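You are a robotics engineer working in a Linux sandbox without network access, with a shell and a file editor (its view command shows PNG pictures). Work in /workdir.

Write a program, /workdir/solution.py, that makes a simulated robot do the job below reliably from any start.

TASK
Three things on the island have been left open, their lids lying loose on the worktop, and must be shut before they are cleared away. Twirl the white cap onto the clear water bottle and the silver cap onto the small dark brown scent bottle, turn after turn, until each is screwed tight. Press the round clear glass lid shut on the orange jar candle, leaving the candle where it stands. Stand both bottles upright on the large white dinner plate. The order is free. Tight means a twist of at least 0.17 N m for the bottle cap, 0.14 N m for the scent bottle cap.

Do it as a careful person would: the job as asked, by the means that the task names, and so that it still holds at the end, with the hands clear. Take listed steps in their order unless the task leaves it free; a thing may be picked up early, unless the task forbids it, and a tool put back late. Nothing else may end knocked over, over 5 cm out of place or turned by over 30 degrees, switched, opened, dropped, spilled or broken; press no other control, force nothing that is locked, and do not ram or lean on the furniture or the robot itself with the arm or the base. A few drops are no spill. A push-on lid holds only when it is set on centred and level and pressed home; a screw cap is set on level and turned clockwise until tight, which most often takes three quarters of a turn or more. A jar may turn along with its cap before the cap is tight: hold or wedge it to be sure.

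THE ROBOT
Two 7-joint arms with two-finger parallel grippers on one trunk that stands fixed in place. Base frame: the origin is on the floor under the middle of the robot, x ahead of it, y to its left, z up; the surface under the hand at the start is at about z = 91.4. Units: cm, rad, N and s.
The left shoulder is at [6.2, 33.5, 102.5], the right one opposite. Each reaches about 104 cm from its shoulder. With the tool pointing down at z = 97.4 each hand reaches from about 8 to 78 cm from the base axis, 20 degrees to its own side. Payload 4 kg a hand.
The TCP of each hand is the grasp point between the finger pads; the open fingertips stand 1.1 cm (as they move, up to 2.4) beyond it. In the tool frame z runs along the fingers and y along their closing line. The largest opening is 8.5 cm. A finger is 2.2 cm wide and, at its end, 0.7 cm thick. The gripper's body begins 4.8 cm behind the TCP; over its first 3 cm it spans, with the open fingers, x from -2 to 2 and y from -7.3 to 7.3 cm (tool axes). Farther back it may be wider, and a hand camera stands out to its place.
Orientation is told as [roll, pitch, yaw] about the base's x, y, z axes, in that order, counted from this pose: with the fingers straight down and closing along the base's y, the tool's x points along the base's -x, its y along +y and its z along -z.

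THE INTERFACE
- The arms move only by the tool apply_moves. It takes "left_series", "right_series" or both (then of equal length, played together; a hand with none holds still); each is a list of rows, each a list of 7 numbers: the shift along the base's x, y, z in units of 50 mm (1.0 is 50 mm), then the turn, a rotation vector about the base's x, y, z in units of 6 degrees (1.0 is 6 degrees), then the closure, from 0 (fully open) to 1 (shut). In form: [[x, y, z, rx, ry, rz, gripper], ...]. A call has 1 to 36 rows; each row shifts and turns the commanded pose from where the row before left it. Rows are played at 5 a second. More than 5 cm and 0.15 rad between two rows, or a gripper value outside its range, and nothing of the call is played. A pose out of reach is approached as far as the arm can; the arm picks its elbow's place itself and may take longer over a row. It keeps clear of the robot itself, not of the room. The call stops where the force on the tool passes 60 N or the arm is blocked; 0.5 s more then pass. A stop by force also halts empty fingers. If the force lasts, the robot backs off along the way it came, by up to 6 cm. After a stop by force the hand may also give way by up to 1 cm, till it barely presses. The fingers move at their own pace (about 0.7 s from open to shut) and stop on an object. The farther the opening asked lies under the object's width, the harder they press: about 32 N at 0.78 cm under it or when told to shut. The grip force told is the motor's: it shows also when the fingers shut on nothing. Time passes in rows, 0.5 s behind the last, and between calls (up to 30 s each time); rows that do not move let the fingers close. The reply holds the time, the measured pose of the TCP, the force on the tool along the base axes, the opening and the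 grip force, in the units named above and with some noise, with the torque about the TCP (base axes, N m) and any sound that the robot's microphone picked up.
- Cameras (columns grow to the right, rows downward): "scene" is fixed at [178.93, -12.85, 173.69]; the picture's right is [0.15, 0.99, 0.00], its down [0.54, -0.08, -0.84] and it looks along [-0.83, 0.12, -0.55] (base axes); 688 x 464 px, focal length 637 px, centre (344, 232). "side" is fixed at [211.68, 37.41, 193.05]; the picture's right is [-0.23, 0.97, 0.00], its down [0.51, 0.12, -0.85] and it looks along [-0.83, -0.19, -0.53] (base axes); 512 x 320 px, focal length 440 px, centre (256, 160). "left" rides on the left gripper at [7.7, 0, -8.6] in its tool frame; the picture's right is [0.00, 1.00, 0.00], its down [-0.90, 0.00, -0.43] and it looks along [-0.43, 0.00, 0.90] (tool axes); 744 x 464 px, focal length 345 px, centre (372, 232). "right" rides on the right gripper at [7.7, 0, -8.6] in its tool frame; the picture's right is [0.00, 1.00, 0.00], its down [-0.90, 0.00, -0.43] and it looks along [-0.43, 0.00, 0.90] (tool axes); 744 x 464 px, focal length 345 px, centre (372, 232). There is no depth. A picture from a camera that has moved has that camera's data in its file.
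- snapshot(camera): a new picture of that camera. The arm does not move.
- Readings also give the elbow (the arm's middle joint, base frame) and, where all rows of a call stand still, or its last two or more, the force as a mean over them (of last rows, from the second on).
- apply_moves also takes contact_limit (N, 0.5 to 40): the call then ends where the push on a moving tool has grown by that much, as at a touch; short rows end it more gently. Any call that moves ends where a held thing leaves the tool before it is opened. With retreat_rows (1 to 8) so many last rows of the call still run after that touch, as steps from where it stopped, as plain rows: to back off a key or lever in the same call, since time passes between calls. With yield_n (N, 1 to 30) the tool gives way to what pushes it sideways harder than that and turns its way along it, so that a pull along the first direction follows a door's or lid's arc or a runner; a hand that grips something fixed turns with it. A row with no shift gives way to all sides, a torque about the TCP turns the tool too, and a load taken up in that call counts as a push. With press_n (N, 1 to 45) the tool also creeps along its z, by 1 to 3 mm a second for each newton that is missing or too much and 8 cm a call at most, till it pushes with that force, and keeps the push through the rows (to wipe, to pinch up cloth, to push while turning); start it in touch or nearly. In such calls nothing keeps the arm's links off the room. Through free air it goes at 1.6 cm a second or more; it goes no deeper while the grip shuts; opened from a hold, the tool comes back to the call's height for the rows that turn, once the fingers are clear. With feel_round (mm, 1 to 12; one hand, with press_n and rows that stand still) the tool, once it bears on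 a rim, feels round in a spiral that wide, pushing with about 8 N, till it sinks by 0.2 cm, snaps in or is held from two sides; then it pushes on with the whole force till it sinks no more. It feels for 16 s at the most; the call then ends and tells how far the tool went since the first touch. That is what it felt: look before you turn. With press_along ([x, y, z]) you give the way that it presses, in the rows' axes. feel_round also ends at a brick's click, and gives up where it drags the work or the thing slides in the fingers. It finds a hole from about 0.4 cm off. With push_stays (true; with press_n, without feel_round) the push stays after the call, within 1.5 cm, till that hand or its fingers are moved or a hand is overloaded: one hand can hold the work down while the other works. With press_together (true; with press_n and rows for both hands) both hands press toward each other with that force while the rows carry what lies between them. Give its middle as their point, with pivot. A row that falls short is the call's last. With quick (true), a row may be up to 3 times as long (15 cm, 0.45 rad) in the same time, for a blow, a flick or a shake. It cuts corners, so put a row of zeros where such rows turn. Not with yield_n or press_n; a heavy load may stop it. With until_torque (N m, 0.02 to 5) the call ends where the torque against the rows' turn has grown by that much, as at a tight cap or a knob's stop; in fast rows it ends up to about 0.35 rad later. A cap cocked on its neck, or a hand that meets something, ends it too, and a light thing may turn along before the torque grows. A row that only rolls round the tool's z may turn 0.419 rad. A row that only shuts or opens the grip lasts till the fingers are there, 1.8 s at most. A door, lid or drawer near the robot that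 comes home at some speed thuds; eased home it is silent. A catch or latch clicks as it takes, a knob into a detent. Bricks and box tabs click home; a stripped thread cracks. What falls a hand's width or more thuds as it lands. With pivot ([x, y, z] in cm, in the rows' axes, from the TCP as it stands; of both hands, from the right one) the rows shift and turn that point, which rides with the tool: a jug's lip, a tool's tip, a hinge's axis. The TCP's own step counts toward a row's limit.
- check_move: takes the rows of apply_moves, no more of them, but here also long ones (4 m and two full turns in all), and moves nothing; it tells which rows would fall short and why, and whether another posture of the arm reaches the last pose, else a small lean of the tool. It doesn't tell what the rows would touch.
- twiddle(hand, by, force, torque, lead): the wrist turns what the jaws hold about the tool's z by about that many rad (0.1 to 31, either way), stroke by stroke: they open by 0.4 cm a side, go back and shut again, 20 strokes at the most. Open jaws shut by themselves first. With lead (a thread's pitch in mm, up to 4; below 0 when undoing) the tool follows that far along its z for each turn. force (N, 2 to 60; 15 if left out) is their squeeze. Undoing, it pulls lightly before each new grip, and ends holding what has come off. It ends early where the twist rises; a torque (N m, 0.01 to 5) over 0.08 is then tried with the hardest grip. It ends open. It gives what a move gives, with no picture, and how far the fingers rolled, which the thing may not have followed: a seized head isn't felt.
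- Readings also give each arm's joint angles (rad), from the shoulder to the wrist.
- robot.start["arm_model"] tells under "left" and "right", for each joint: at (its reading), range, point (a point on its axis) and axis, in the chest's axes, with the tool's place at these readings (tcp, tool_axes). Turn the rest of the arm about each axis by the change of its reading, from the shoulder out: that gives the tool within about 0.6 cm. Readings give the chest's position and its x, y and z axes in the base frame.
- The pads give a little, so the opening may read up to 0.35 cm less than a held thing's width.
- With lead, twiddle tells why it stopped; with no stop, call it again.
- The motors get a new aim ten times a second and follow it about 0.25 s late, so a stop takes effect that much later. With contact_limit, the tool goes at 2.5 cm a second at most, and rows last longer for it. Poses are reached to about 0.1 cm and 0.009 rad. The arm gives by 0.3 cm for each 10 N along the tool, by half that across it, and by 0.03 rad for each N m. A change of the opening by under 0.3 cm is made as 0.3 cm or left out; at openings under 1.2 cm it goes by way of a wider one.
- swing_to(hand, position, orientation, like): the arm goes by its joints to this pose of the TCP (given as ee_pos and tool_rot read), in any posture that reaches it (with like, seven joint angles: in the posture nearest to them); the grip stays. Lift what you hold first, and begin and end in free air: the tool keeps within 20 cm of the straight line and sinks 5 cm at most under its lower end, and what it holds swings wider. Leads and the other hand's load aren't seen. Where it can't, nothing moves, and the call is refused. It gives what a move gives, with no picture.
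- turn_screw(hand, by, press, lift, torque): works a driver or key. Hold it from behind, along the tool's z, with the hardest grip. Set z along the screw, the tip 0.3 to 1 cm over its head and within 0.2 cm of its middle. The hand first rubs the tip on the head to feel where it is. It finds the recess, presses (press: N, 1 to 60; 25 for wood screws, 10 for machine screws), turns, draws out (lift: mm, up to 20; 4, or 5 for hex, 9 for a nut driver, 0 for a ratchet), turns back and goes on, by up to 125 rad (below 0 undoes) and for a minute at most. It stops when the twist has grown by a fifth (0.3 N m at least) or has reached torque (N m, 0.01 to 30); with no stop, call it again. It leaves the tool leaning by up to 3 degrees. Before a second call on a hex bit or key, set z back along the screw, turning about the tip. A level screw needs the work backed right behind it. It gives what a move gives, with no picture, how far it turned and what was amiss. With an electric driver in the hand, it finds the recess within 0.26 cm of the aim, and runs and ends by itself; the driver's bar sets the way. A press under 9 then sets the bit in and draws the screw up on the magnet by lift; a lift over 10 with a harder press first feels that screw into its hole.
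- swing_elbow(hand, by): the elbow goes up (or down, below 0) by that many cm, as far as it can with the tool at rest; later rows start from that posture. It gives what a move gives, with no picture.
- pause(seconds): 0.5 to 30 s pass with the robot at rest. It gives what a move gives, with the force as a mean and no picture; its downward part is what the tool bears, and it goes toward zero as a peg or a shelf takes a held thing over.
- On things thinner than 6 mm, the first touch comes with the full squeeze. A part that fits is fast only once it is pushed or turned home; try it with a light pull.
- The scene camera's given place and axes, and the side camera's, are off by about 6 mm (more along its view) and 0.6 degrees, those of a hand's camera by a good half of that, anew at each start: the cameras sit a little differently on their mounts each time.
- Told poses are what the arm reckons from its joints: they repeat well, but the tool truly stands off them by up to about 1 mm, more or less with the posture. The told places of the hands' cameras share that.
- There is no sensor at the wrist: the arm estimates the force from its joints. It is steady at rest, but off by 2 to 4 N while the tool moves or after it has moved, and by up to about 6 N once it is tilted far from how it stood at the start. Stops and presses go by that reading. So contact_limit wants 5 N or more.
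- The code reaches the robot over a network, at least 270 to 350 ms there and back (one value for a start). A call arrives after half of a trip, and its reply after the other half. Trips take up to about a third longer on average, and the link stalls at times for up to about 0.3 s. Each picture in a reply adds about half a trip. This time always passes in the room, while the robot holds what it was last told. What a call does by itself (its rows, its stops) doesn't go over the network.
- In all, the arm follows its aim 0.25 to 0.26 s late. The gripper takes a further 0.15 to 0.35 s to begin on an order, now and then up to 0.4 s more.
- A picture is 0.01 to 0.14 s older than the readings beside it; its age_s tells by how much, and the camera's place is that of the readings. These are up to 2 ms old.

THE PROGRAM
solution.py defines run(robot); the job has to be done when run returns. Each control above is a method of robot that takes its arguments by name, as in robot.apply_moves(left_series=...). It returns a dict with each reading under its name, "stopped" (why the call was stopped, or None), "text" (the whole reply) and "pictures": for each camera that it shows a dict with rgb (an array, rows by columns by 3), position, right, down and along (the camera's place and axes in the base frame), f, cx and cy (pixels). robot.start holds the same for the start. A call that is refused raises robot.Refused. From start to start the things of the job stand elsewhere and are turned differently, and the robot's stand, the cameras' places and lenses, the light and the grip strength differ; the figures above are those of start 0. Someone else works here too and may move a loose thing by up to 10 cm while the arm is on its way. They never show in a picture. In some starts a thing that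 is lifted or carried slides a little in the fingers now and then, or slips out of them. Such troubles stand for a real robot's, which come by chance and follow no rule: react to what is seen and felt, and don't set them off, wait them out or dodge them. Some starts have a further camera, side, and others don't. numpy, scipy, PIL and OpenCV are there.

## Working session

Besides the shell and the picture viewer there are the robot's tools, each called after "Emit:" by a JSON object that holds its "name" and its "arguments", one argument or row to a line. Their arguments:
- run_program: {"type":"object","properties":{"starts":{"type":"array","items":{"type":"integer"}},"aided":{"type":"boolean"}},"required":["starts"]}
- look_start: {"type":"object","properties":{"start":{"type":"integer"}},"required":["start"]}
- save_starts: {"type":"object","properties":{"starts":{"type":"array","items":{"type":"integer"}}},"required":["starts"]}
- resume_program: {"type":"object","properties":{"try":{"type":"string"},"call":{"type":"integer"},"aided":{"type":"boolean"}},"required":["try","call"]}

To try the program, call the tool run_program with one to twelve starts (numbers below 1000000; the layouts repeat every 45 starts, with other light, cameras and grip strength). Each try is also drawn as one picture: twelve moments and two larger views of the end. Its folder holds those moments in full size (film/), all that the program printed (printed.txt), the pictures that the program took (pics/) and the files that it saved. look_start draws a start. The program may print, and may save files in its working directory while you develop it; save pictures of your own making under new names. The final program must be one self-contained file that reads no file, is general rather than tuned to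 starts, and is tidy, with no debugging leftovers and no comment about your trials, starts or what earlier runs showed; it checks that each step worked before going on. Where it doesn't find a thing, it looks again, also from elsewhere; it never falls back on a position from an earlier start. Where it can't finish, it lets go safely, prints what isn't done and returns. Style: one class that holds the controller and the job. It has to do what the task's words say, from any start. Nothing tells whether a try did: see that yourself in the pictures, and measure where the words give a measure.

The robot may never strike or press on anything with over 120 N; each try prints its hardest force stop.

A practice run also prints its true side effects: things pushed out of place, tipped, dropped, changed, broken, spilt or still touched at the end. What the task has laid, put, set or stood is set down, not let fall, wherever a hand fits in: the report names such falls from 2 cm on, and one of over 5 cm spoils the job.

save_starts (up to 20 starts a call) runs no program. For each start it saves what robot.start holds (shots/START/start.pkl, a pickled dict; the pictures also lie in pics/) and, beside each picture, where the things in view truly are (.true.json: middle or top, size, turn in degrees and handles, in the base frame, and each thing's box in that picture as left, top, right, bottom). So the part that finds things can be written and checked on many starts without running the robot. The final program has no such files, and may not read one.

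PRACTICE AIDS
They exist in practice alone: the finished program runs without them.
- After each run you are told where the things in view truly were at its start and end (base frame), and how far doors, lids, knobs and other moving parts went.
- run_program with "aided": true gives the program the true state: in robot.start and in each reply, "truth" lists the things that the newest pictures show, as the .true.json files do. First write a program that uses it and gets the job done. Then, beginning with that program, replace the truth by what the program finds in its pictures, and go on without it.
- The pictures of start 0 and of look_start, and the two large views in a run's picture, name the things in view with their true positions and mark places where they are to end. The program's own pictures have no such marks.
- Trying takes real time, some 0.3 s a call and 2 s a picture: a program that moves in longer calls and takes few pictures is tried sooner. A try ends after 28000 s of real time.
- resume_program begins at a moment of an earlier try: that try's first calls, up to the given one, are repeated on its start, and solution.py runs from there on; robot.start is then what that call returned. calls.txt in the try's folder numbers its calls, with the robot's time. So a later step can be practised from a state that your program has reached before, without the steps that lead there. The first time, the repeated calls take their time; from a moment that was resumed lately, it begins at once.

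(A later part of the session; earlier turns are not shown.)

View /workdir/view/a.png

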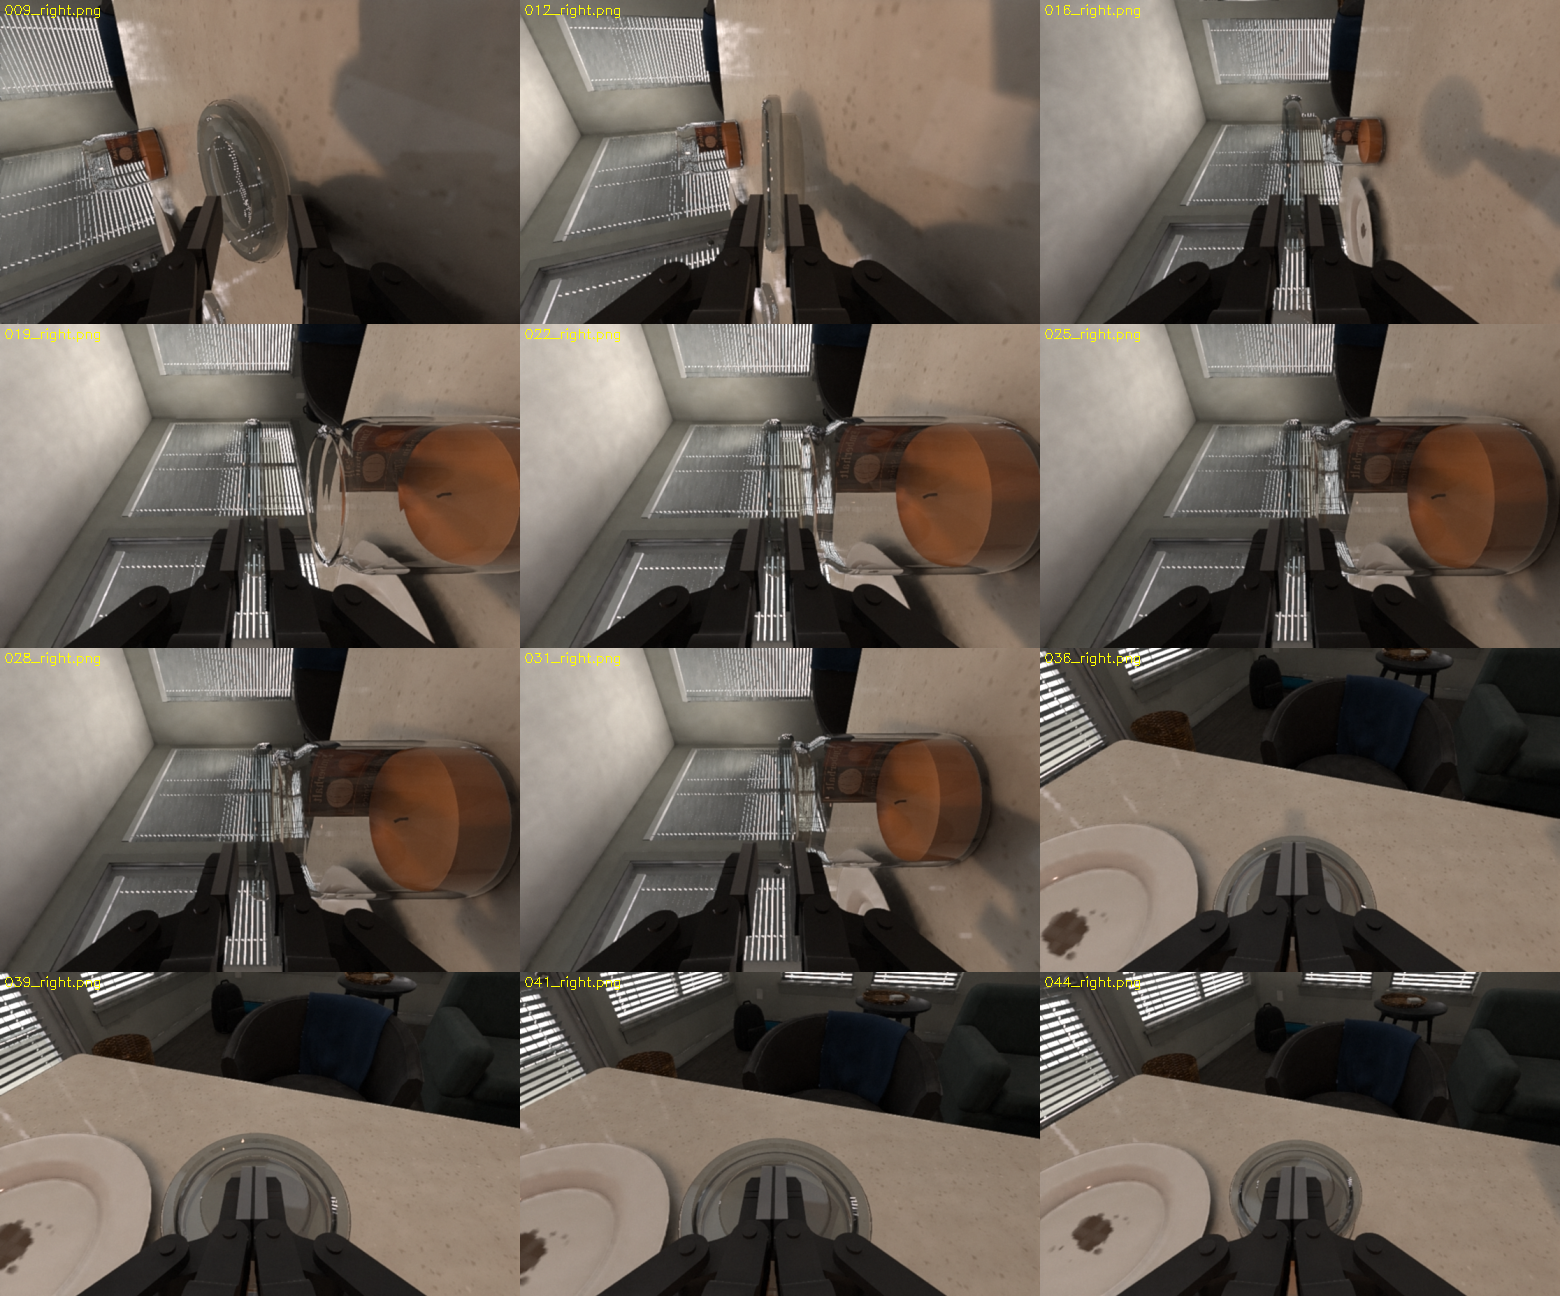

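```bash
mkdir -p /workdir/src; cd /workdir/src; cat > a_head.py <<'E'
"""Shut the two bottles and the jar candle, and stand the bottles on the plate.

The left hand holds and carries the bottles from the side; the right hand twirls the caps on from
above. The glass lid is wider than the jaws, so it is scooped up and pinched by its rim. Things are
found by fitting their known outlines to the pictures. Units: cm, rad, N.
"""
import itertools
from collections import namedtuple

import cv2
import numpy as np
from scipy.optimize import least_squares
from scipy.spatial import Delaunay
from scipy.spatial.transform import Rotation

LEFT, RIGHT = "left", "right"
OTHER = {LEFT: RIGHT, RIGHT: LEFT}
UP = np.array([0.0, 0.0, 1.0])
TOOL_DOWN = np.diag([-1.0, 1.0, -1.0])
WORKTOP = 91.4
FLIGHT_Z = WORKTOP + 31.0
FULL_OPENING = 8.53

WATER, SCENT, CANDLE, PLATE = "water bottle", "scent bottle", "jar candle", "dinner plate"
WHITE_CAP, SILVER_CAP, LID = "white cap", "silver cap", "glass lid"

Pose = namedtuple("Pose", "p R")
Size = namedtuple("Size", "radius height")
SIZE = {
    WATER: Size(3.3, 18.3), SCENT: Size(3.7, 12.4), CANDLE: Size(5.05, 11.3), PLATE: Size(13.4, 2.5),
    WHITE_CAP: Size(1.58, 1.2), SILVER_CAP: Size(1.35, 1.6), LID: Size(5.05, 2.15),
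}

# widths: across the body, for each quarter turn from its long axis; seat: how far the cap sinks
# over the neck before it is turned; lead: the thread's pitch in mm; tight: the twist asked for.
Bottle = namedtuple("Bottle", "cap widths grip_height grip_pitch seat lead tight")
BOTTLES = {
    WATER: Bottle(WHITE_CAP, (6.2, 6.2), 7.6, np.radians(12), 0.65, 3.0, 0.17),
    SCENT: Bottle(SILVER_CAP, (4.5, 7.2), 5.8, np.radians(8), 0.65, 3.0, 0.14),
}
PLATE_FLOOR = 0.9
PLUG_RADIUS, PLUG_HEIGHT = 3.9, 1.1


class Setback(Exception):
    """A step did not work out; the job looks again and takes the step anew."""


def level(heading):
    return np.array([np.cos(heading), np.sin(heading), 0.0])


def frame(heading, pitch, roll=0.0):
    """Tool axes with the fingers along heading, pitch below level; at roll 0 the camera is on top."""
    z = level(heading) * np.cos(pitch) - UP * np.sin(pitch)
    x = level(heading) * np.sin(pitch) + UP * np.cos(pitch)
    return np.column_stack([x, np.cross(z, x), z]) @ spin(UP * roll)


def spin(vector):
    return cv2.Rodrigues(np.asarray(vector, float))[0]


def turn_between(a, b):
    return Rotation.from_matrix(b @ a.T).as_rotvec()


def wrap(angle, period=2 * np.pi):
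    return (angle + period / 2) % period - period / 2


def heading_of(vector):
    return np.arctan2(vector[1], vector[0])


def apart(a, b):
    return np.hypot(a[0] - b[0], a[1] - b[1])


def shifted(pose, by):
    return Pose(pose.p + by, pose.R)


def legs(poses, step, turn_step):
    """The poses along straight legs through the given ones, without the first."""
    way = []
    for a, b in zip(poses, poses[1:]):
        shift, turn = b.p - a.p, turn_between(a.R, b.R)
        count = int(max(np.linalg.norm(shift) / step, np.linalg.norm(turn) / turn_step)) + 1
        way += [Pose(a.p + shift * t, spin(turn * t) @ a.R) for t in np.arange(1, count + 1) / count]
    return way


def fingertip(opening):
    """How far the fingertips stand beyond the TCP; the fingers swing on 5.75 cm links."""
    return np.sqrt(5.75 ** 2 - (opening / 2 - 0.57) ** 2) - 3.3


E
cat > b_motion.py <<'E'
class Job:
    """The controller and the job."""

    def __init__(self, robot):
        self.robot = robot
        self.state = robot.start
        self.closure = {LEFT: 0.0, RIGHT: 0.0}
        self.held = {LEFT: None, RIGHT: None}
        self.place = {}
        self.yaw = 0.0
        self.area = None
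        self.shut, self.plated = set(), set()
        self.arms = {hand: self.read_arm(hand) for hand in OTHER}

    # ---------------------------------------------------------------- model of the arms

    def read_arm(self, hand):
        model = self.robot.start["arm_model"][hand]
        chest, axes = np.array(self.state["chest position"]), np.array(self.state["chest axes"])
        points = np.array(model["point"]) @ axes + chest
        tool = Pose(np.array(model["tcp"]) @ axes + chest, (np.array(model["tool_axes"]) @ axes).T)
        return {
            "at": np.array(model["at"]), "range": np.array(model["range"]), "points": points,
            "axes": np.array(model["axis"]) @ axes, "tool": tool,
            "shoulder": np.array([*points[0, :2], points[1, 2]]),
            "lengths": np.linalg.norm(np.diff([*points[1::2], tool.p], axis=0), axis=1),
        }

    def forward(self, hand, angles):
        """The tool's pose, and each joint's place and axis, at these joint angles."""
        arm = self.arms[hand]
        R, offset, points, axes = np.eye(3), np.zeros(3), [], []
        for point, axis, change in zip(arm["points"], arm["axes"], angles - arm["at"]):
            points.append(R @ point + offset)
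            axes.append(R @ axis)
            R = R @ spin(axis * change)
            offset = points[-1] - R @ point
        return Pose(R @ arm["tool"].p + offset, R @ arm["tool"].R), np.array(points), np.array(axes)

    def within_range(self, hand, angles):
        low, high = self.arms[hand]["range"].T
        spare = np.array([0.1, 0.1, 0.1, 0.05, 0.1, 0.06, 0.1])
        return bool(np.all((angles > low + spare) & (angles < high - spare)) and angles[3] > 0.25)

    def posture(self, hand, pose):
        """Joint angles that give this pose with the elbow up, or None."""
        arm = self.arms[hand]
        upper, fore, tool = arm["lengths"]
        wrist = pose.p - tool * pose.R[:, 2] - arm["shoulder"]
        span = np.linalg.norm(wrist)
        if not upper - fore < span < upper + fore:
            return None
        bend = np.arccos((span ** 2 - upper ** 2 - fore ** 2) / (2 * upper * fore))
        lean = np.arccos(wrist[2] / span) - np.arcsin(fore * np.sin(bend) / span)
        forearm = frame(heading_of(wrist), lean + bend - np.pi / 2)
        a, b, c = Rotation.from_matrix(forearm.T @ pose.R @ spin([1e-6, 0, 0])).as_euler("ZYZ")
        if abs(a) + abs(c) > abs(wrap(a + np.pi)) + abs(wrap(c + np.pi)):
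            a, b, c = wrap(a + np.pi), -b, wrap(c + np.pi)
        side = -np.sign(arm["axes"][0][2])
        angles = np.array([-side * heading_of(wrist), lean, 0.0, bend, side * a, -b, side * c])
        return angles if self.within_range(hand, angles) else None

    def follow(self, hand, angles, goal):
        """The joint angles that the arm takes on a short step to goal: it moves its joints least."""
        for _ in range(8):
            pose, points, axes = self.forward(hand, angles)
            error = np.r_[(goal.p - pose.p) / 50, turn_between(pose.R, goal.R)]
            if np.linalg.norm(error) < 2e-3:
                return (angles, points) if self.within_range(hand, angles) else (None, None)
            jacobian = np.vstack([np.cross(axes, pose.p - points).T / 50, axes.T])
            angles = angles + jacobian.T @ np.linalg.solve(jacobian @ jacobian.T + 1e-4 * np.eye(6), error)
        return None, None

    @staticmethod
    def hand_balls(opening):
        """Balls (x, y, z, radius in the tool's frame) that fill the gripper, its camera and the wrist."""
        half, tip = opening / 2, fingertip(opening)
        side = [(0, half, tip - 1.0, 1.1), (0, half + 0.6, tip - 3.0, 1.2), (0, half + 1.7, tip - 5.2, 1.5),
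                (0, 4.3 + 0.25 * half, -7.3, 1.8), (6.0, 2.5, -16.5, 2.8)]
        middle = [(7.7, 0, -8.6, 1.8), (0, 0, -9.5, 3.8), (0, 0, -13.5, 4.2)]
        middle += [(0, 0, z, 4.7) for z in (-18, -22, -26, -31)]
        return np.array(side + [(x, -y, z, r) for x, y, z, r in side] + middle, float)

    @staticmethod
    def arm_balls(points):
        shoulder, elbow, wrist = points[1::2]
        along = np.linspace(0, 1, 6)[:-1, None]
        centres = np.vstack([shoulder + along * (elbow - shoulder), elbow + along * (wrist - elbow)])
        return np.column_stack([centres, np.full(len(centres), 5.2)])

    @staticmethod
    def carried(balls, poses):
        return np.vstack([np.column_stack([balls[:, :3] @ pose.R.T + pose.p, balls[:, 3]]) for pose in poses])

    def columns(self, without):
        """Upright cylinders (x, y, radius, top) round the things that stand about, and the trunk."""
        columns = [(*self.state["chest position"][:2], 8.0, np.inf)]
        for name, foot in self.place.items():
            if name not in without:
                columns.append((*foot[:2], SIZE[name].radius, foot[2] + SIZE[name].height + (name in self.shut)))
        return np.array(columns)

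    def gap(self, balls, without):
        """The least distance from any of the balls to a thing."""
        columns = self.columns(without)
        beside = np.linalg.norm(balls[:, None, :2] - columns[:, :2], axis=2) - columns[:, 2]
        above = balls[:, None, 2] - columns[:, 3]
        return (np.hypot(np.maximum(beside, 0), np.maximum(above, 0)) - balls[:, 3:]).min()

    def arm_gap(self, balls, hand):
        """The least distance from any of the balls to this arm as it stands."""
        pose, points, _ = self.forward(hand, self.angles(hand))
        arm = np.vstack([self.arm_balls(points), self.carried(self.hand_balls(self.opening(hand)), [pose])])
        return (np.linalg.norm(balls[:, None, :3] - arm[:, :3], axis=2) - arm[:, 3] - balls[:, 3:]).min()

    def is_clear(self, hand, poses, opening, without=(), room=1.0, angles=None, load=None, alone=False):
        """Whether the hand can go along straight legs through the poses with room to spare.

        The arm begins at angles, or with its elbow up. load: balls round what the hand holds.
        alone: the other arm will be out of the way by then.
        """
        angles = self.posture(hand, poses[0]) if angles is None else angles
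        if angles is None:
            return False
        way = legs(poses, 2.0, 0.12)
        balls = self.hand_balls(opening)
        swept = self.carried(balls if load is None else np.vstack([balls, load]), way)
        if self.gap(swept, without) < room:
            return False
        links = []
        for pose in [poses[0]] + way:
            angles, points = self.follow(hand, angles, pose)
            if angles is None or points[3, 2] < WORKTOP + 20:
                return False
            links.append(self.arm_balls(points))
        links = np.vstack(links)
        if self.gap(links, without) < room + 1.5:
            return False
        return alone or self.arm_gap(np.vstack([swept, links]), OTHER[hand]) > 2.0

    # ---------------------------------------------------------------- moving

    def call(self, control, **arguments):
        try:
            self.state = getattr(self.robot, control)(**arguments)
        except self.robot.Refused as refusal:
            raise Setback(f"{control} was refused: {refusal}") from refusal
        return self.state

    def pose(self, hand):
        turn = Rotation.from_euler("xyz", self.state[f"{hand}_tool_rot"]).as_matrix()
        return Pose(np.array(self.state[f"{hand}_ee_pos"]), turn @ TOOL_DOWN)

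    def angles(self, hand):
        return np.array(self.state[f"{hand}_joint angles"])

    def opening(self, hand):
        return float(np.clip(self.state[f"{hand}_opening"], 0.0, FULL_OPENING))

    def bearing(self, hand, point):
        return heading_of(point - self.arms[hand]["shoulder"])

    def play(self, hand, poses, pace, **options):
        """Move along straight legs at pace cm a row; tell why the move stopped, if it did."""
        way = [self.pose(hand)] + legs([self.pose(hand), *poses], pace, max(0.04 * pace, 0.03))
        rows = [[*((b.p - a.p) / 5).tolist(), *(np.degrees(turn_between(a.R, b.R)) / 6).tolist(), self.closure[hand]]
                for a, b in zip(way, way[1:])]
        for first in range(0, len(rows), 36):
            stopped = self.call("apply_moves", **{f"{hand}_series": rows[first:first + 36]}, **options)["stopped"]
            if stopped:
                return stopped
        return None

    def go(self, hand, *poses, pace=3.0):
        stopped = self.play(hand, poses, pace)
        now = self.pose(hand)
        if stopped or np.linalg.norm(now.p - poses[-1].p) > 0.8:
            raise Setback(f"the {hand} hand did not arrive: {stopped or 'it fell short'}")

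    def settle(self, hand, pose, within=0.04):
        """Go to a pose nearby and take up what the joints leave over."""
        for _ in range(4):
            self.go(hand, pose, pace=1.0)
            if np.linalg.norm(self.pose(hand).p - pose.p) < within:
                return

    def lower(self, hand, by, force=6.0):
        """Go down by so much at most; tell whether something was touched."""
        stopped = self.play(hand, [shifted(self.pose(hand), -by * UP)], 0.2, contact_limit=force)
        if stopped and "force" not in stopped:
            raise Setback(f"the {hand} hand was stopped on its way down: {stopped}")
        return bool(stopped)

    def set_jaws(self, hand, opening):
        self.closure[hand] = float(np.clip(1 - opening / FULL_OPENING, 0.0, 1.0))
        self.call("apply_moves", **{f"{hand}_series": [[0.0] * 6 + [self.closure[hand]]]})

    def aloft(self, hand, pose):
        """The pose at flying height over this one; it leans or draws in where the reach asks for that."""
        bearing = self.bearing(hand, pose.p)
        outward = np.cross(level(bearing), UP)
        for inward, lean in itertools.product(range(0, 60, 4), np.radians(range(0, 50, 10))):
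            if lean and pose.R[2, 2] > -0.7:
                continue
            above = Pose(np.array([*pose.p[:2], max(pose.p[2], FLIGHT_Z)]) - inward * level(bearing),
                         spin(outward * lean) @ pose.R)
            angles = self.posture(hand, above)
            if angles is not None and angles[3] > 0.5:
                return above
        return shifted(pose, max(FLIGHT_Z - pose.p[2], 0) * UP)

    def rise(self, hand):
        now = self.pose(hand)
        if now.p[2] < FLIGHT_Z - 1:
            self.go(hand, self.aloft(hand, now))

    def fly(self, hand, goal):
        """Swing the arm by its joints, over all things, to a pose at flying height."""
        self.rise(hand)
        angles = self.posture(hand, goal)
        if angles is None:
            raise Setback(f"the {hand} hand cannot reach {goal.p.round()}")
        try:
            self.swing(hand, goal, angles)
        except Setback:
            for stop in np.linspace(self.angles(hand), angles, 4)[1:-1]:
                pose = self.forward(hand, stop)[0]
                self.swing(hand, shifted(pose, max(FLIGHT_Z - pose.p[2], 0) * UP), stop)
            self.swing(hand, goal, angles)

    def swing(self, hand, goal, angles):
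        orientation = Rotation.from_matrix(goal.R @ TOOL_DOWN @ spin([1e-6, 1e-6, 0])).as_euler("xyz")
        reply = self.call("swing_to", hand=hand, position=goal.p.tolist(), orientation=orientation.tolist(),
                          like=angles.tolist())
        if reply["stopped"]:
            raise Setback(f"the {hand} arm was stopped: {reply['stopped']}")

    def park(self, hand):
        """Take the arm out of the other one's way, beside its own shoulder."""
        shoulder = self.arms[hand]["shoulder"]
        heading = np.sign(shoulder[1]) * np.radians(60)
        spot = np.array([*shoulder[:2], FLIGHT_Z + 4]) + 30 * level(heading)
        if np.linalg.norm(self.pose(hand).p - spot) > 2:
            self.fly(hand, Pose(spot, frame(heading, np.radians(80))))

E
```

```text
(no output)
```

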